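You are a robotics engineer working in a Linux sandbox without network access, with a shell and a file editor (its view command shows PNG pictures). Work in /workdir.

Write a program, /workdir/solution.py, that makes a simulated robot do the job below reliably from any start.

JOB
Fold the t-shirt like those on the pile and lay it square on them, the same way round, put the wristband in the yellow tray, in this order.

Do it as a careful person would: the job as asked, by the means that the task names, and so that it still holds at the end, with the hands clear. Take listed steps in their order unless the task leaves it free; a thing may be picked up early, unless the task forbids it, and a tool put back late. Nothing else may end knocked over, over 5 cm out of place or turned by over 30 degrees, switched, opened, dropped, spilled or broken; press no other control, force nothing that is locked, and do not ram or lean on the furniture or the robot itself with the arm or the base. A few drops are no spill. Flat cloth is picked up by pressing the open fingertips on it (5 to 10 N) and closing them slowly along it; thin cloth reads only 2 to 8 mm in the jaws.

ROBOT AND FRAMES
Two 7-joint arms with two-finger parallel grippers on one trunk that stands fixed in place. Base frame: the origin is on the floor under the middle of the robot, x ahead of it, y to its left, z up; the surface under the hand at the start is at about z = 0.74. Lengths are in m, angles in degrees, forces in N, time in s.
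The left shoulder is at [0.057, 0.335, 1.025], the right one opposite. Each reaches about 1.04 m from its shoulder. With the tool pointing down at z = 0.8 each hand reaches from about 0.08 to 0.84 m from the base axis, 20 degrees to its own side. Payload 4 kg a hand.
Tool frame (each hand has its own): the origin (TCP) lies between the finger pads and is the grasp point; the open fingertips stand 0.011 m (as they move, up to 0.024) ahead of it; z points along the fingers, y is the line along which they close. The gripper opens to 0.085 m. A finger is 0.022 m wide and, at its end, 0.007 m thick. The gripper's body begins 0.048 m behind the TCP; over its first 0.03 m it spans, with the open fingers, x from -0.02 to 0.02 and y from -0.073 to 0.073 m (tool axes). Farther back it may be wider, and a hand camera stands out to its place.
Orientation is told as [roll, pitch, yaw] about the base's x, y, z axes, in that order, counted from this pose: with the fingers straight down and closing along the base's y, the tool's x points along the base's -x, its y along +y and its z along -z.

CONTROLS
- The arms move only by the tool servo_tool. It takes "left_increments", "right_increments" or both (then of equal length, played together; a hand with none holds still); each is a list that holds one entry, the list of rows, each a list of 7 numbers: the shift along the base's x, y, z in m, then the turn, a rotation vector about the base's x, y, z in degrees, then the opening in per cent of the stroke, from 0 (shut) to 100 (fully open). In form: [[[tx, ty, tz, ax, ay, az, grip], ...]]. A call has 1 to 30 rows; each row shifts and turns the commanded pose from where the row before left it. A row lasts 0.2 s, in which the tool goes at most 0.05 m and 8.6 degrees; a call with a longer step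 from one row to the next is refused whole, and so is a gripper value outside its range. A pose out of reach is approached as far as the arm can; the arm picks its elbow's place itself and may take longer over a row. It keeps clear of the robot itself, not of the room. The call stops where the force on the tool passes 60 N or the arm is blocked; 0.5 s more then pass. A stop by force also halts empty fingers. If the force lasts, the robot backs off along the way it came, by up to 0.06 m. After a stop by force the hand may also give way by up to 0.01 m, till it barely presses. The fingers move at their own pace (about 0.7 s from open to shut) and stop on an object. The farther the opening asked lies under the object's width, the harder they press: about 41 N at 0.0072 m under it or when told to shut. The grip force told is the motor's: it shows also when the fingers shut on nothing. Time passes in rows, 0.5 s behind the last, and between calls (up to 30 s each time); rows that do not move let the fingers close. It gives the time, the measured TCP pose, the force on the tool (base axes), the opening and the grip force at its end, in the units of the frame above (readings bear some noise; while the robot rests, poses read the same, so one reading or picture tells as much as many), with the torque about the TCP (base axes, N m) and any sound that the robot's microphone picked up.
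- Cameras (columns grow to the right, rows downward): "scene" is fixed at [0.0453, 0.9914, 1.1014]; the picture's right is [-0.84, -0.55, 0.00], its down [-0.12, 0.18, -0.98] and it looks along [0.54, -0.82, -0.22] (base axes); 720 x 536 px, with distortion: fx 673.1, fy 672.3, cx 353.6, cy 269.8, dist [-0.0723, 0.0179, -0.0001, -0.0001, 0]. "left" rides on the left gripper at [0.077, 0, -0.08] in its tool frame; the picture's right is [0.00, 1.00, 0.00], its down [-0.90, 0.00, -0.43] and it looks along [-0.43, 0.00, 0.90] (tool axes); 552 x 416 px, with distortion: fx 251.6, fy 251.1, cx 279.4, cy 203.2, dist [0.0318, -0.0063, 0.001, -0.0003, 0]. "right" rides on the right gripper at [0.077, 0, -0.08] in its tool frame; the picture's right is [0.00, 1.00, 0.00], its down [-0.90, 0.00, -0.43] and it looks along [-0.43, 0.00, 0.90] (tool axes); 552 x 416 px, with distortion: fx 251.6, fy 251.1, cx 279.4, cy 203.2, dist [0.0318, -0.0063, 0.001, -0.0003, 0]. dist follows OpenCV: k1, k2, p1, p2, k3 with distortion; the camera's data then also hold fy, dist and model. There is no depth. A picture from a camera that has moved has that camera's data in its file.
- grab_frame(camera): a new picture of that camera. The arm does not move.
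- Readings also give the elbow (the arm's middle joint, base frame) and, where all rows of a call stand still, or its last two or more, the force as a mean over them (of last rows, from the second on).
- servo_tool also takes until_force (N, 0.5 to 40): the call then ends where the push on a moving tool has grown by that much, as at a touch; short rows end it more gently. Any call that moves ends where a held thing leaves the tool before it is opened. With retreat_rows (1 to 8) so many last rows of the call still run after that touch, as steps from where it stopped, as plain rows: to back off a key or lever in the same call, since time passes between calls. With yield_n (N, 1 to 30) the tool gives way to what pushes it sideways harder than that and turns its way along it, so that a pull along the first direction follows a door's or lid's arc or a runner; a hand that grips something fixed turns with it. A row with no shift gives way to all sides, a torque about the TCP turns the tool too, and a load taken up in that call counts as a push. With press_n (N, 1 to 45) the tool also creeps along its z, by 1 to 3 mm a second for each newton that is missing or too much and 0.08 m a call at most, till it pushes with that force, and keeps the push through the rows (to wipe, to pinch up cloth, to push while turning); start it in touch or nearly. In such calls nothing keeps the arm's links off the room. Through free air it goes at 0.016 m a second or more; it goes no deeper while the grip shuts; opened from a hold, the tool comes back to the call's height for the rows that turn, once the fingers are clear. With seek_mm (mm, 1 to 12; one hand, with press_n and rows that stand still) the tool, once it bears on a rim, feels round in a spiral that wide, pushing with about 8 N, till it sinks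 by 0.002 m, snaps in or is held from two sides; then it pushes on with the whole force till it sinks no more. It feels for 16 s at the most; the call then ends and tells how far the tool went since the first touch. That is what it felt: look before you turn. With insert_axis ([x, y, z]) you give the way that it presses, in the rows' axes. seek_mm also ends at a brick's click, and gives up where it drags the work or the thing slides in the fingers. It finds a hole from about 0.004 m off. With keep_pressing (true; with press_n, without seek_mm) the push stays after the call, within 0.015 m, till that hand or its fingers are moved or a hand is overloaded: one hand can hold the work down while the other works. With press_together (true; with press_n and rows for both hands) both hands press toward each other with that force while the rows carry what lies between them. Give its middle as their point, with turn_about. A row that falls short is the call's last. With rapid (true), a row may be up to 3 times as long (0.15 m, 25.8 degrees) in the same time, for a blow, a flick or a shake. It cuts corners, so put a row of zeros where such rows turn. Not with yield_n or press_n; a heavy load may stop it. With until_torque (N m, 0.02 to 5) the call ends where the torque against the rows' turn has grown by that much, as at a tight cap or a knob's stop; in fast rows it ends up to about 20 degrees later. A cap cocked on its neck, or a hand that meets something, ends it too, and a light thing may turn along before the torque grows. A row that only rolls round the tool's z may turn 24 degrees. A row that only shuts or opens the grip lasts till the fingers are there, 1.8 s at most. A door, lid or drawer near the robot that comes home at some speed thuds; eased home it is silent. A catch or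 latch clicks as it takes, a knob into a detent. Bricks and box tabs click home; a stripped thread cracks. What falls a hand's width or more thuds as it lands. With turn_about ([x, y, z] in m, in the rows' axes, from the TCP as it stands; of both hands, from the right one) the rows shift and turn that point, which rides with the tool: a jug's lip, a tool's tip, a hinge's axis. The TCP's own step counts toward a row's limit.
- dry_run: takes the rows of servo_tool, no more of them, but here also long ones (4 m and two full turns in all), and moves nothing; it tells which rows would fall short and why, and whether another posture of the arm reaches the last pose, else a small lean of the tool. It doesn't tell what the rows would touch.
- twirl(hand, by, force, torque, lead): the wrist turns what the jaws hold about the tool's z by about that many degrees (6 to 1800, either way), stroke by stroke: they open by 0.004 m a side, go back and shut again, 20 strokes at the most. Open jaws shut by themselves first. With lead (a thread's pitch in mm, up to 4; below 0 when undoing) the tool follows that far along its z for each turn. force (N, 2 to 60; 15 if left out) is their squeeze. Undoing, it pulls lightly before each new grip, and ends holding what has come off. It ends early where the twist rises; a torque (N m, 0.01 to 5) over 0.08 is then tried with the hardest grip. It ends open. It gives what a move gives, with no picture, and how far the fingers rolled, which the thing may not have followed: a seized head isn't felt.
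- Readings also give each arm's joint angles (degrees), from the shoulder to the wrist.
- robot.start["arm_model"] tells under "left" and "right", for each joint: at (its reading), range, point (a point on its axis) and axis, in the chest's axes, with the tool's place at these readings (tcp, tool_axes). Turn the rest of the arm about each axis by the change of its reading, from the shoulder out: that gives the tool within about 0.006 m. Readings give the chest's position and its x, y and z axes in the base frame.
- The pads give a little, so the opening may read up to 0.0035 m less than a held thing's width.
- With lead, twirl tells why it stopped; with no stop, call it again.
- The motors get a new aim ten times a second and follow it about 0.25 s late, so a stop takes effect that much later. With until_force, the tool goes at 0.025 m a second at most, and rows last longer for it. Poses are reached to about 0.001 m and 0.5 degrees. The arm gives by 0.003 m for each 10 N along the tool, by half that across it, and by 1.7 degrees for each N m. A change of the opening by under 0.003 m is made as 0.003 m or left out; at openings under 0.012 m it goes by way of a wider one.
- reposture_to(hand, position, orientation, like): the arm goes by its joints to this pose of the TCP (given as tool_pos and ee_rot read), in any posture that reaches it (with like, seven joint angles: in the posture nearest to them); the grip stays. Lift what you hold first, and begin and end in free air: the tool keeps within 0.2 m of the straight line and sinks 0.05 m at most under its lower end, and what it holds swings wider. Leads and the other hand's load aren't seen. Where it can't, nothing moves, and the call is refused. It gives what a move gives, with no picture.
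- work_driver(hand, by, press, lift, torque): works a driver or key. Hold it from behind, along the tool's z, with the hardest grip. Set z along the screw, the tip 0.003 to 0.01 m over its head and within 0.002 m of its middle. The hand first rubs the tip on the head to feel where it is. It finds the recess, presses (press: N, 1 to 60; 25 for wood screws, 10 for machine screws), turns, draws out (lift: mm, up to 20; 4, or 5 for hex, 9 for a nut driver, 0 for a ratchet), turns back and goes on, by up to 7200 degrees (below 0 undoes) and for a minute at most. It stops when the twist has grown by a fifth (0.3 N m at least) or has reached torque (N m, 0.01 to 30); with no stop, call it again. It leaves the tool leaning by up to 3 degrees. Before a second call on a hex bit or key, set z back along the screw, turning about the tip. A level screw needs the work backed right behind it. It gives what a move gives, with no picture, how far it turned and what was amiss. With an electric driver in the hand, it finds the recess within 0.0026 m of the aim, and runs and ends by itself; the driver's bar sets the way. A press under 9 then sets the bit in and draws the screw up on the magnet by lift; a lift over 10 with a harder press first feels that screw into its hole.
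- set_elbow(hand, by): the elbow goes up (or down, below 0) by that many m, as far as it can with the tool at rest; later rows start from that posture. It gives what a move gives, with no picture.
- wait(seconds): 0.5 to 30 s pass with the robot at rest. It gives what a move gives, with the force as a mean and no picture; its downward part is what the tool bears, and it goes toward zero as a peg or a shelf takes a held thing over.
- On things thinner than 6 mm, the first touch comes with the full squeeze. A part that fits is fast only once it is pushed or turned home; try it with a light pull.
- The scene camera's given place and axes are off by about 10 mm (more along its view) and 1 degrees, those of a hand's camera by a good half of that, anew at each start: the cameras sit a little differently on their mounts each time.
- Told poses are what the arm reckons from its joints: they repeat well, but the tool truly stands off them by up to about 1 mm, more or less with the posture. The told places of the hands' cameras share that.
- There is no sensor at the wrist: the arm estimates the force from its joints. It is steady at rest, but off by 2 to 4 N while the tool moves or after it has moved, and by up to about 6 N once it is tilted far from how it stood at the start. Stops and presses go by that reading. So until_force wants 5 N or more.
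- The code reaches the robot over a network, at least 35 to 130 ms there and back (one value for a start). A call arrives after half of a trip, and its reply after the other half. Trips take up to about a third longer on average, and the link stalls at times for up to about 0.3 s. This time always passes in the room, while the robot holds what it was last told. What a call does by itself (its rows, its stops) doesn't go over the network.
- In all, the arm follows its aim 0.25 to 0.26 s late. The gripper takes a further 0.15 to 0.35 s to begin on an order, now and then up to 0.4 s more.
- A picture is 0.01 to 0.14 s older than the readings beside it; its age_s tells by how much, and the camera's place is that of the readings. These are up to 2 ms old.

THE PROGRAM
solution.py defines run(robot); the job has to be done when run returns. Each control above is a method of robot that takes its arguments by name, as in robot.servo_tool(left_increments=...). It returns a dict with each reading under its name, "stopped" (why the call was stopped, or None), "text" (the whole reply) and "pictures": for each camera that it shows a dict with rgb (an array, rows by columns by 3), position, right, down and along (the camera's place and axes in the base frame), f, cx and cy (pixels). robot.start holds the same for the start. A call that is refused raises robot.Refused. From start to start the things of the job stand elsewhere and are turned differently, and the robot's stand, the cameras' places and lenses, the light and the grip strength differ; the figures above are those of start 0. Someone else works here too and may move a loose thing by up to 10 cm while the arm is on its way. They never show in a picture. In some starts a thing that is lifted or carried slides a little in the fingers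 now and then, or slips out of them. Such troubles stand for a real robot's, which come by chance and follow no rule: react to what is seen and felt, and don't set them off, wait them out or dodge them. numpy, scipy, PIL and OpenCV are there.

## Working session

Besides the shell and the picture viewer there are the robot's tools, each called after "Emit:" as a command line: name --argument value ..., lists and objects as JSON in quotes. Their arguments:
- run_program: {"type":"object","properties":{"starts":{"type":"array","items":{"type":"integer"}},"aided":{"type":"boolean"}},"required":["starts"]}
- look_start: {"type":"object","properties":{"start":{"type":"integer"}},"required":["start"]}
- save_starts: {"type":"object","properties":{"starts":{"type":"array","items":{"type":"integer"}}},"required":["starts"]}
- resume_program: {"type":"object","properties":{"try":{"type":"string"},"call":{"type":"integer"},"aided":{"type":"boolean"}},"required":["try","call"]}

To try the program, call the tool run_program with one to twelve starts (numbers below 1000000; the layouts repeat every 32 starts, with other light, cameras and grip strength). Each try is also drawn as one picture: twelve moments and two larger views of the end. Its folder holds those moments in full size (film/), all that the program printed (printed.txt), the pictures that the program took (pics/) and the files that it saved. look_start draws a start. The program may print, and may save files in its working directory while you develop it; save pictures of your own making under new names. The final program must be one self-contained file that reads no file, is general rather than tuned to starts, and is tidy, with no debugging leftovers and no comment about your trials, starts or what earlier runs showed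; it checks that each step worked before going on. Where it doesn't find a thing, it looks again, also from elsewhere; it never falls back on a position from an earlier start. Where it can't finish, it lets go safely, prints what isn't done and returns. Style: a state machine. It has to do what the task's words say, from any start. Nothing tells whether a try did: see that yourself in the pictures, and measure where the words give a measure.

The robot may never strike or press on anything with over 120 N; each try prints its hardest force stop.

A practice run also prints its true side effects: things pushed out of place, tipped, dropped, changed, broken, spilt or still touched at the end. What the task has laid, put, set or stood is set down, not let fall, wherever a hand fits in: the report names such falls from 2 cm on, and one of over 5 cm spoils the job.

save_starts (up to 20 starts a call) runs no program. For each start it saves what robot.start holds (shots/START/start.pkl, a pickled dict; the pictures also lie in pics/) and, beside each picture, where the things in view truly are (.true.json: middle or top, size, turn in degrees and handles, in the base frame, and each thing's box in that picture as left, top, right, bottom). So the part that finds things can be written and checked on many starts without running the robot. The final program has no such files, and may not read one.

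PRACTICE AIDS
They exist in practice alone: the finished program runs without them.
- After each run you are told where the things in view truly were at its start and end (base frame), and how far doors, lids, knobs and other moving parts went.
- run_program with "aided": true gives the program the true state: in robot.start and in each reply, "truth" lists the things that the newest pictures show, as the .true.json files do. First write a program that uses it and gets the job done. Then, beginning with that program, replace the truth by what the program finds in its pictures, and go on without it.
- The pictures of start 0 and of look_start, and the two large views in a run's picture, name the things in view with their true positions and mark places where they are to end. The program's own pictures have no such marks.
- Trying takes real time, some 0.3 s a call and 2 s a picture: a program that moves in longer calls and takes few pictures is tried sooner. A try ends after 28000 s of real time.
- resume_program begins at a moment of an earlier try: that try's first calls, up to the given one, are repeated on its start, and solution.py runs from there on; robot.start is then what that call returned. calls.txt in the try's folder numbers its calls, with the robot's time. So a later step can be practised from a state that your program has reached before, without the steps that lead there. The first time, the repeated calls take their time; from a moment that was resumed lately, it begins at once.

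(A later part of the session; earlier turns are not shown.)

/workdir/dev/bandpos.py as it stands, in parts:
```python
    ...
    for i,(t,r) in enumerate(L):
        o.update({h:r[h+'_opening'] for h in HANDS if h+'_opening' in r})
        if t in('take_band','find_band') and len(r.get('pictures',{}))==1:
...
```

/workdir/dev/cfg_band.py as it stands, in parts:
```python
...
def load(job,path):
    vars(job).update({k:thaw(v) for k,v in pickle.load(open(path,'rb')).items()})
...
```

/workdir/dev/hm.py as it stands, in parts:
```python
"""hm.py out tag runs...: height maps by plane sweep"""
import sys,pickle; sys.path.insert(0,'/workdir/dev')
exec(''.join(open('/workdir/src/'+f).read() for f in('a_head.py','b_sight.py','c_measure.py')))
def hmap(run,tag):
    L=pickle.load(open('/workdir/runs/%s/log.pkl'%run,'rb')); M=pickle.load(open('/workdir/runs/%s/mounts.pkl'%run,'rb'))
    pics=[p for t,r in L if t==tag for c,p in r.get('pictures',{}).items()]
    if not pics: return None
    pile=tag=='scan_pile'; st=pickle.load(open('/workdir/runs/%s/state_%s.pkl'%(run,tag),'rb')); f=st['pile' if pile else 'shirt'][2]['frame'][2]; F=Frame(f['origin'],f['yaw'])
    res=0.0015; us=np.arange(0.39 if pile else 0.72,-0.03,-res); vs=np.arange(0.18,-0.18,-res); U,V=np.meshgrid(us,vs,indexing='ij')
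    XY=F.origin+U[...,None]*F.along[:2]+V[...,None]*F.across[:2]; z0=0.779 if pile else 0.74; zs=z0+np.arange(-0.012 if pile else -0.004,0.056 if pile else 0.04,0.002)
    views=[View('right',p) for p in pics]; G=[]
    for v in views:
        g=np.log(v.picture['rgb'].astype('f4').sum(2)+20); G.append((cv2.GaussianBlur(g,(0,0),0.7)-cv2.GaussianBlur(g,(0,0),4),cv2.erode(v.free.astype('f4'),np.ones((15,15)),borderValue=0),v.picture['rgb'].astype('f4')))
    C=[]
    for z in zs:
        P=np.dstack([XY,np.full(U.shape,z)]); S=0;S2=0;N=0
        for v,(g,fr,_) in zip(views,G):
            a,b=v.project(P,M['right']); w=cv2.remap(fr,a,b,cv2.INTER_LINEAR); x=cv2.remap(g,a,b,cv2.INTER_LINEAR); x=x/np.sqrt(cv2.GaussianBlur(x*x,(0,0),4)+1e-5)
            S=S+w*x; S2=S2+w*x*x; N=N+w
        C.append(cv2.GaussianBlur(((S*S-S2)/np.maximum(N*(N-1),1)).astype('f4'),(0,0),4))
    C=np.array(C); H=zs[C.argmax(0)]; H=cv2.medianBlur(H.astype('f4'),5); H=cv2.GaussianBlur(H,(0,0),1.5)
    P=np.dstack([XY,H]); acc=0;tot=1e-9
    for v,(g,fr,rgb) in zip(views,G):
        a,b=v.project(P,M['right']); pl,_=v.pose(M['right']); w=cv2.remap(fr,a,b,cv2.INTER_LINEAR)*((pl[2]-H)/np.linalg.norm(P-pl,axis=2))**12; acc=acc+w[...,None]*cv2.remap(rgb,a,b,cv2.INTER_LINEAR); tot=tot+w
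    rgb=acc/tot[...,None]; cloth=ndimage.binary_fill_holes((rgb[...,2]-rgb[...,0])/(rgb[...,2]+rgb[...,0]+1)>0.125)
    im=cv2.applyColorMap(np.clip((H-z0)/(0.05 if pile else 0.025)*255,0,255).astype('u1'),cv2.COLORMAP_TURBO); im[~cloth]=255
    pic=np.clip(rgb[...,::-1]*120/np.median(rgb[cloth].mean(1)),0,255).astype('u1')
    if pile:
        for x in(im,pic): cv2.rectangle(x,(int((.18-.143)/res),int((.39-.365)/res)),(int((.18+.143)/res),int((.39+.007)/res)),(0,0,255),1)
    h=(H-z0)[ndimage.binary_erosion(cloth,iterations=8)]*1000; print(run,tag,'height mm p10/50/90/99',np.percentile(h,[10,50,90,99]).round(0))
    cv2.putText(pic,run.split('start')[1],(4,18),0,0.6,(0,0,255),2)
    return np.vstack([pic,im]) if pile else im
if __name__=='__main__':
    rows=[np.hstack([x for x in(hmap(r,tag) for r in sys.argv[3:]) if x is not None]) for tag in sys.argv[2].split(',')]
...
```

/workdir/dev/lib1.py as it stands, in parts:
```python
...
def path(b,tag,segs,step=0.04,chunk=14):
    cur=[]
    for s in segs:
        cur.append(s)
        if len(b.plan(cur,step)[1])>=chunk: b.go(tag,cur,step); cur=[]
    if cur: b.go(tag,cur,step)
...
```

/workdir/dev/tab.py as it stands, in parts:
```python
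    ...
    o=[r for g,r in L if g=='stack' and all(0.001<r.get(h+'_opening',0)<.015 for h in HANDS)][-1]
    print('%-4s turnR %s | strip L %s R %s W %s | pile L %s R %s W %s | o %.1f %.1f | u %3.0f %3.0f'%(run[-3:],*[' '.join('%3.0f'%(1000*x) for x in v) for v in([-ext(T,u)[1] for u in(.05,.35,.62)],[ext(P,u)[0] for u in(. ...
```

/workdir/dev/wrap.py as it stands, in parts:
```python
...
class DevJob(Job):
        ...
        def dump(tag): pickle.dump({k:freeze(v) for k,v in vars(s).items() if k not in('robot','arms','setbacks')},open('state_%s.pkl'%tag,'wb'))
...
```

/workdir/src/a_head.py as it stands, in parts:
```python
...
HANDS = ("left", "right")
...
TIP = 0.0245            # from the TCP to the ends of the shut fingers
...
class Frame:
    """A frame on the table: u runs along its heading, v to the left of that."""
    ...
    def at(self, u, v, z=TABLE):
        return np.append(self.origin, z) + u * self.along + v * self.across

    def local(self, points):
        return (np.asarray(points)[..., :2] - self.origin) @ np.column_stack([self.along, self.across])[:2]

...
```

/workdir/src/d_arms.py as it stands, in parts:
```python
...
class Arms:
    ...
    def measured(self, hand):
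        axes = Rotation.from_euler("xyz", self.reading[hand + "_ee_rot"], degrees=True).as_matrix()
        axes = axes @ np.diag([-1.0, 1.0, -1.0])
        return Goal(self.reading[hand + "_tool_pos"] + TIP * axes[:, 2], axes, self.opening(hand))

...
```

View /workdir/view/hm.png

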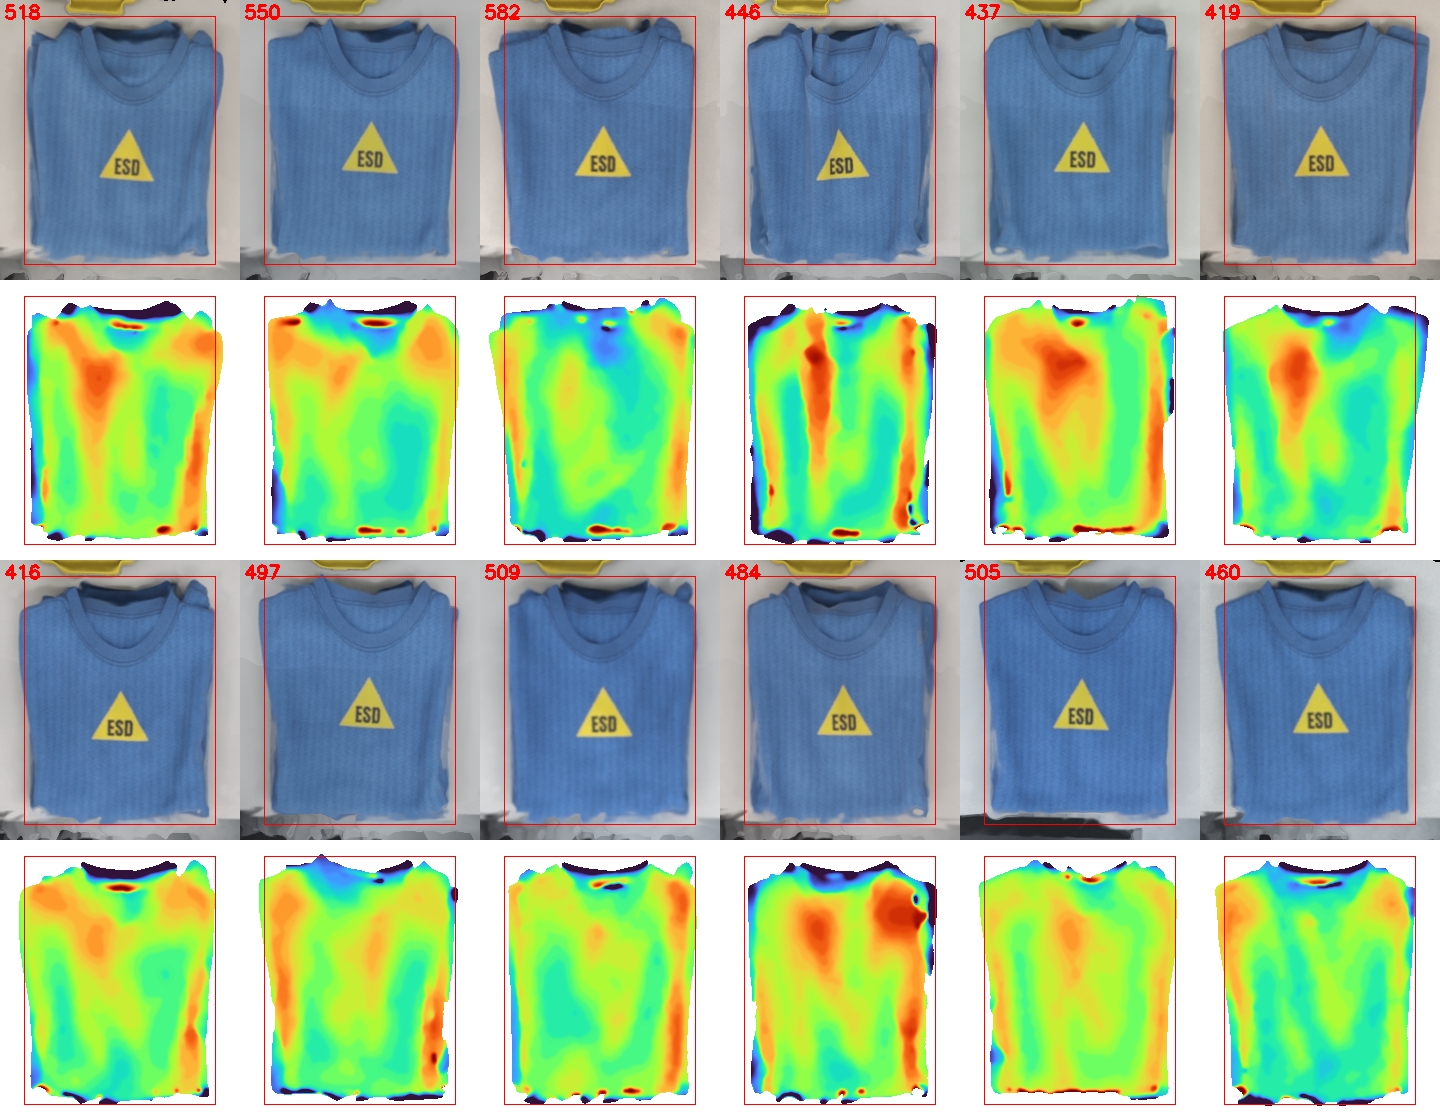

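```bash
cd /workdir; cat > dev/met.py <<'EOF'
"""met.py runs...: outline of the laid shirt from the height map (cached), in the pile's frame"""
import sys,os,pickle; sys.path.insert(0,'/workdir/dev')
src=open('/workdir/dev/hm.py').read().split("if __name__")[0].replace("    im=cv2.applyColorMap","    return U,V,H,cloth,rgb,st\n    im=cv2.applyColorMap").replace("np.arange(0.18,-0.18,-res)","np.arange(0.195,-0.195,-res)"); exec(src)
def maps(run):
    f='/workdir/runs/%s/hm.pkl'%run
    if not os.path.exists(f):
        U,V,H,cloth,rgb,st=hmap(run,'scan_pile'); pickle.dump((U[:,0],V[0],H.astype('f2'),cloth,rgb.astype('u1'),st['pile'][2]['top']),open(f,'wb'))
    return pickle.load(open(f,'rb'))
def metric(run):
    us,vs,H,cloth,rgb,top=maps(run); H=H.astype('f4')-top; U,V=np.meshgrid(us,vs,indexing='ij')
    m=cloth&((H>.009)|(V>.146)|(V<-.149)|(np.abs(V)<.09)); m=ndimage.binary_opening(ndimage.binary_fill_holes(m),iterations=3); l,n=ndimage.label(m); m=l==1+np.argmax(np.bincount(l.ravel())[1:])
    rows=[i for i in range(len(us)) if .025<us[i]<.345 and m[i].sum()>100]; u=us[rows]
    Lf=np.array([vs[m[i]].max() for i in rows]); Rt=np.array([-vs[m[i]].min() for i in rows]); at=lambda x,c:np.median(x[np.abs(u-c)<.02])
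    h=H[ndimage.binary_erosion(m,iterations=10)&(U<.29)&(U>.03)]
    em=(rgb[...,0].astype(int)-rgb[...,2]>40)&(U<.27)&(U>.08)&(np.abs(V)<.09)
    return dict(m=m,L=[at(Lf,c) for c in(.05,.17,.30)],R=[at(Rt,c) for c in(.05,.17,.30)],out=[np.percentile(x,98)-np.median(x) for x in(Lf,Rt)],W=np.percentile(Lf,98)+np.percentile(Rt,98),hump=np.percentile(h,99)-np.median(h),sd=h.std(),ev=V[em].mean(),eu=U[em].mean(),rgb=rgb,H=H)
def setting(run):
    L=pickle.load(open('/workdir/runs/%s/log.pkl'%run,'rb')); o=[r for g,r in L if g=='stack' and all(0.001<r.get(h+'_opening',0)<.015 for h in HANDS)]
    s=pickle.load(open('/workdir/runs/%s/state_stack.pkl'%run,'rb'))['shirt'][2]; f=s['frame'][2]; F=Frame(f['origin'],f['yaw'])
    def z(r,h): return (Rotation.from_euler('xyz',r[h+'_ee_rot'],degrees=True).as_matrix()@np.diag([-1,1,-1]))[:,2]
    lean=lambda r,h:math.degrees(math.atan2(-z(r,h)[1],-z(r,h)[2])); p=[F.local(np.array(o[0][h+'_tool_pos'])+TIP*z(o[0],h)) for h in HANDS]
    back=max(o,key=lambda r:r['right_tool_pos'][0]*(r['right_tool_pos'][2]>1)); tries=sum(1 for g,r in L if g=='stack' and r.get('left_tool_pos',[0,0,1])[2]<.775 and r['right_tool_pos'][2]<.775)
    return dict(inl=s['left']@[1,.35]-p[0][1],inr=p[1][1]-s['right']@[1,.35],w=(s['left']-s['right'])@[1,.35],tl=lean(o[0],'left'),rel=lean(back,'left')-lean(o[0],'left'),tr=lean(back,'right'),ol=o[-1]['left_opening'],orr=o[-1]['right_opening'],n=tries)
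if __name__=='__main__':
    ims=[]
    for run in sys.argv[2:]:
        if not os.path.exists('/workdir/runs/%s/state_scan_pile.pkl'%run) or 'stacked' not in pickle.load(open('/workdir/runs/%s/state_scan_pile.pkl'%run,'rb')): continue
        M=metric(run); S=setting(run); j=lambda v:' '.join('%3.0f'%(1000*x) for x in v); k=run.split('start')[1]
        print('%s L%-2d in %s w %s tl %2.0f%+3.0f tr%+3.0f o %.1f %.1f n%d | L %s R %s | W %s out %s hump %s ev %s'%(k,int(k)%32,j([S['inl'],S['inr']]),j([S['w']]),S['tl'],S['rel'],S['tr'],1000*S['ol'],1000*S['orr'],S['n'],j(M['L']),j(M['R']),j([M['W']]),j(M['out']),j([M['hump']]),j([M['ev']])))
        pic=np.ascontiguousarray(np.clip(M['rgb'][...,::-1]*(120/np.median(M['rgb'][M['m']].mean(1))),0,255).astype('u1')); cv2.drawContours(pic,cv2.findContours(M['m'].astype('u1'),0,1)[0],-1,(0,0,255),1); cv2.putText(pic,k,(4,18),0,.6,(0,0,255),2)
        hm=cv2.applyColorMap(np.clip(M['H']/.05*255,0,255).astype('u1'),cv2.COLORMAP_TURBO); hm[~M['m']]=255; ims.append(np.vstack([pic,hm]) if len(sys.argv)<16 else pic)
    c=6 if len(ims)<13 else 7; ims+=[ims[0]*0]*(-len(ims)%c); cv2.imwrite(sys.argv[1],np.vstack([np.hstack(ims[i:i+c]) for i in range(0,len(ims),c)]))
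EOF
time python3 dev/met.py view/hm.png $(cd runs; ls -d 021_* 023_* 026_*)
```

```text
384 L0  in  56  55 w 255 tl  1+61 tr +5 o 6.0 7.2 n1 | L 124 123 138 R 129 134 146 | W 287 out  14  14 hump  13 ev  -6
386 L2  in  56  56 w 247 tl 20+46 tr +4 o 6.3 7.6 n1 | L 132 148 130 R 125 128 134 | W 294 out  20   8 hump  12 ev  -4
387 L3  in  56  55 w 254 tl 20+50 tr +7 o 7.6 8.1 n1 | L 129 132 141 R 129 138 144 | W 290 out  12   9 hump   9 ev  -6
388 L4  in  55  55 w 259 tl  0+42 tr +1 o 6.4 6.8 n1 | L 127 133 148 R 134 141 150 | W 302 out  18  11 hump  10 ev -13
396 L12 in  57  56 w 256 tl 21+19 tr +0 o 5.9 7.0 n1 | L 124 142 151 R 125 130 138 | W 293 out  12   9 hump  14 ev  -0
397 L13 in  55  56 w 259 tl  0+59 tr +6 o 6.7 6.7 n1 | L 124 133 136 R 128 135 141 | W 285 out   6  12 hump  11 ev  -8
401 L17 in  56  56 w 262 tl 20+29 tr +2 o 6.1 6.8 n1 | L 132 144 162 R 131 143 152 | W 315 out  21  11 hump   8 ev  -0
405 L21 in  56  55 w 256 tl  1+75 tr +7 o 6.6 6.6 n1 | L 124 138 151 R 129 137 149 | W 302 out  17  11 hump  13 ev  -0
409 L25 in  57  57 w 271 tl  0+34 tr -0 o 6.4 6.8 n1 | L 135 135 148 R 132 145 159 | W 308 out  14  14 hump  10 ev  -8
413 L29 in  57  56 w 259 tl 21+27 tr +2 o 6.0 7.2 n1 | L 127 139 159 R 129 134 141 | W 302 out  23   8 hump  11 ev  -7
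414 L30 in  56  57 w 253 tl 20+59 tr +7 o 7.6 7.2 n1 | L 121 135 139 R 130 134 143 | W 282 out   5   8 hump  13 ev -10
420 L4  in  81  81 w 252 tl 25+32 tr-14 o 6.4 7.3 n1 | L 124 131 142 R 129 125 122 | W 275 out  14   5 hump  18 ev  -8
422 L6  in  55  55 w 259 tl  0+80 tr +9 o 6.3 6.6 n1 | L 123 133 135 R 129 134 149 | W 290 out   8  15 hump  17 ev   2
428 L12 in  72  71 w 258 tl 15+34 tr-20 o 7.2 7.6 n1 | L 127 132 136 R 126 125 129 | W 270 out   6   5 hump  27 ev  -2
433 L17 in  75  76 w 261 tl 20+35 tr +2 o 6.0 8.4 n1 | L 126 135 139 R 132 138 144 | W 288 out   9  10 hump   9 ev -16
441 L25 in  56  91 w 259 tl 21+35 tr +0 o 8.3 7.2 n1 | L 126 132 153 R 129 126 135 | W 291 out  21   8 hump  12 ev -12
445 L29 in  76  76 w 260 tl 20+32 tr-18 o 7.8 6.3 n1 | L 127 118 126 R 129 131 129 | W 261 out   8   2 hump  22 ev   4
452 L4  in  55  56 w 265 tl  0+55 tr-33 o 6.8 8.1 n1 | L 130 135 156 R 128 131 135 | W 293 out  23   5 hump  16 ev  -4
454 L6  in  43  55 w 258 tl  0+77 tr +9 o 6.4 6.8 n1 | L 128 132 138 R 129 134 150 | W 290 out   8  15 hump  23 ev  -6
465 L17 in  91  57 w 246 tl 21+36 tr-17 o 7.2 6.5 n1 | L 132 131 127 R 126 122 132 | W 266 out   3   8 hump  16 ev -18
473 L25 in  72  71 w 260 tl 20+19 tr -0 o 6.4 6.8 n1 | L 132 132 136 R 129 136 141 | W 279 out   5   8 hump  10 ev -11
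477 L29 in  56  56 w 265 tl -0+52 tr-18 o 6.3 6.7 n1 | L 126 135 142 R 129 137 149 | W 293 out   9  12 hump  11 ev -11
486 L6  in  54  57 w 259 tl  0+76 tr +8 o 6.7 7.2 n1 | L 132 133 148 R 132 141 153 | W 303 out  17  12 hump   8 ev  -9
416 L0  in  70  69 w 259 tl 37+29 tr +3 o 6.3 6.7 n1 | L 133 141 150 R 129 132 141 | W 293 out  12   9 hump  11 ev   0
419 L3  in  68  69 w 260 tl 43+30 tr +6 o 5.7 6.8 n1 | L 128 133 145 R 128 143 159 | W 307 out  12  19 hump  20 ev  -2
437 L21 in  70  69 w 255 tl 30+45 tr +5 o 5.2 7.0 n1 | L 127 133 142 R 128 124 140 | W 284 out  11  11 hump  16 ev  -4
446 L30 in  70  70 w 252 tl 45+34 tr +5 o 4.8 7.7 n3 | L 123 132 130 R 131 134 131 | W 276 out   8   8 hump  20 ev  -2
460 L12 in  69  69 w 258 tl 21+18 tr -0 o 5.7 6.3 n1 | L 133 142 156 R 131 134 141 | W 300 out  17  11 hump  13 ev   1
484 L4  in  68  69 w 265 tl 20+26 tr -0 o 8.4 8.0 n1 | L 128 132 132 R 129 126 131 | W 276 out   6   9 hump  16 ev  -6
497 L17 in  69  69 w 257 tl 24+29 tr +1 o 8.4 7.6 n1 | L 133 133 151 R 131 134 138 | W 294 out  17   9 hump  13 ev -11
505 L25 in  69  69 w 265 tl 20+21 tr -0 o 6.8 6.4 n1 | L 133 135 150 R 129 134 144 | W 296 out  17  11 hump  10 ev  -1
509 L29 in  69  69 w 264 tl 20+29 tr +1 o 6.9 6.9 n1 | L 132 133 136 R 130 135 143 | W 281 out   3   9 hump  14 ev  -5
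518 L6  in  70  68 w 261 tl 45+33 tr +7 o 5.3 6.9 n1 | L 132 133 136 R 129 134 152 | W 293 out   8  20 hump  14 ev -10
550 L6  in  61  71 w 260 tl 34+44 tr +7 o 6.1 7.2 n1 | L 131 132 138 R 131 139 147 | W 285 out   6   9 hump  12 ev -15
582 L6  in  60  69 w 263 tl 45+32 tr +8 o 6.9 7.1 n1 | L 135 145 165 R 129 134 141 | W 308 out  21   8 hump  13 ev  -4
real	0m50.614s
user	0m46.462s
sys	0m1.520s
```

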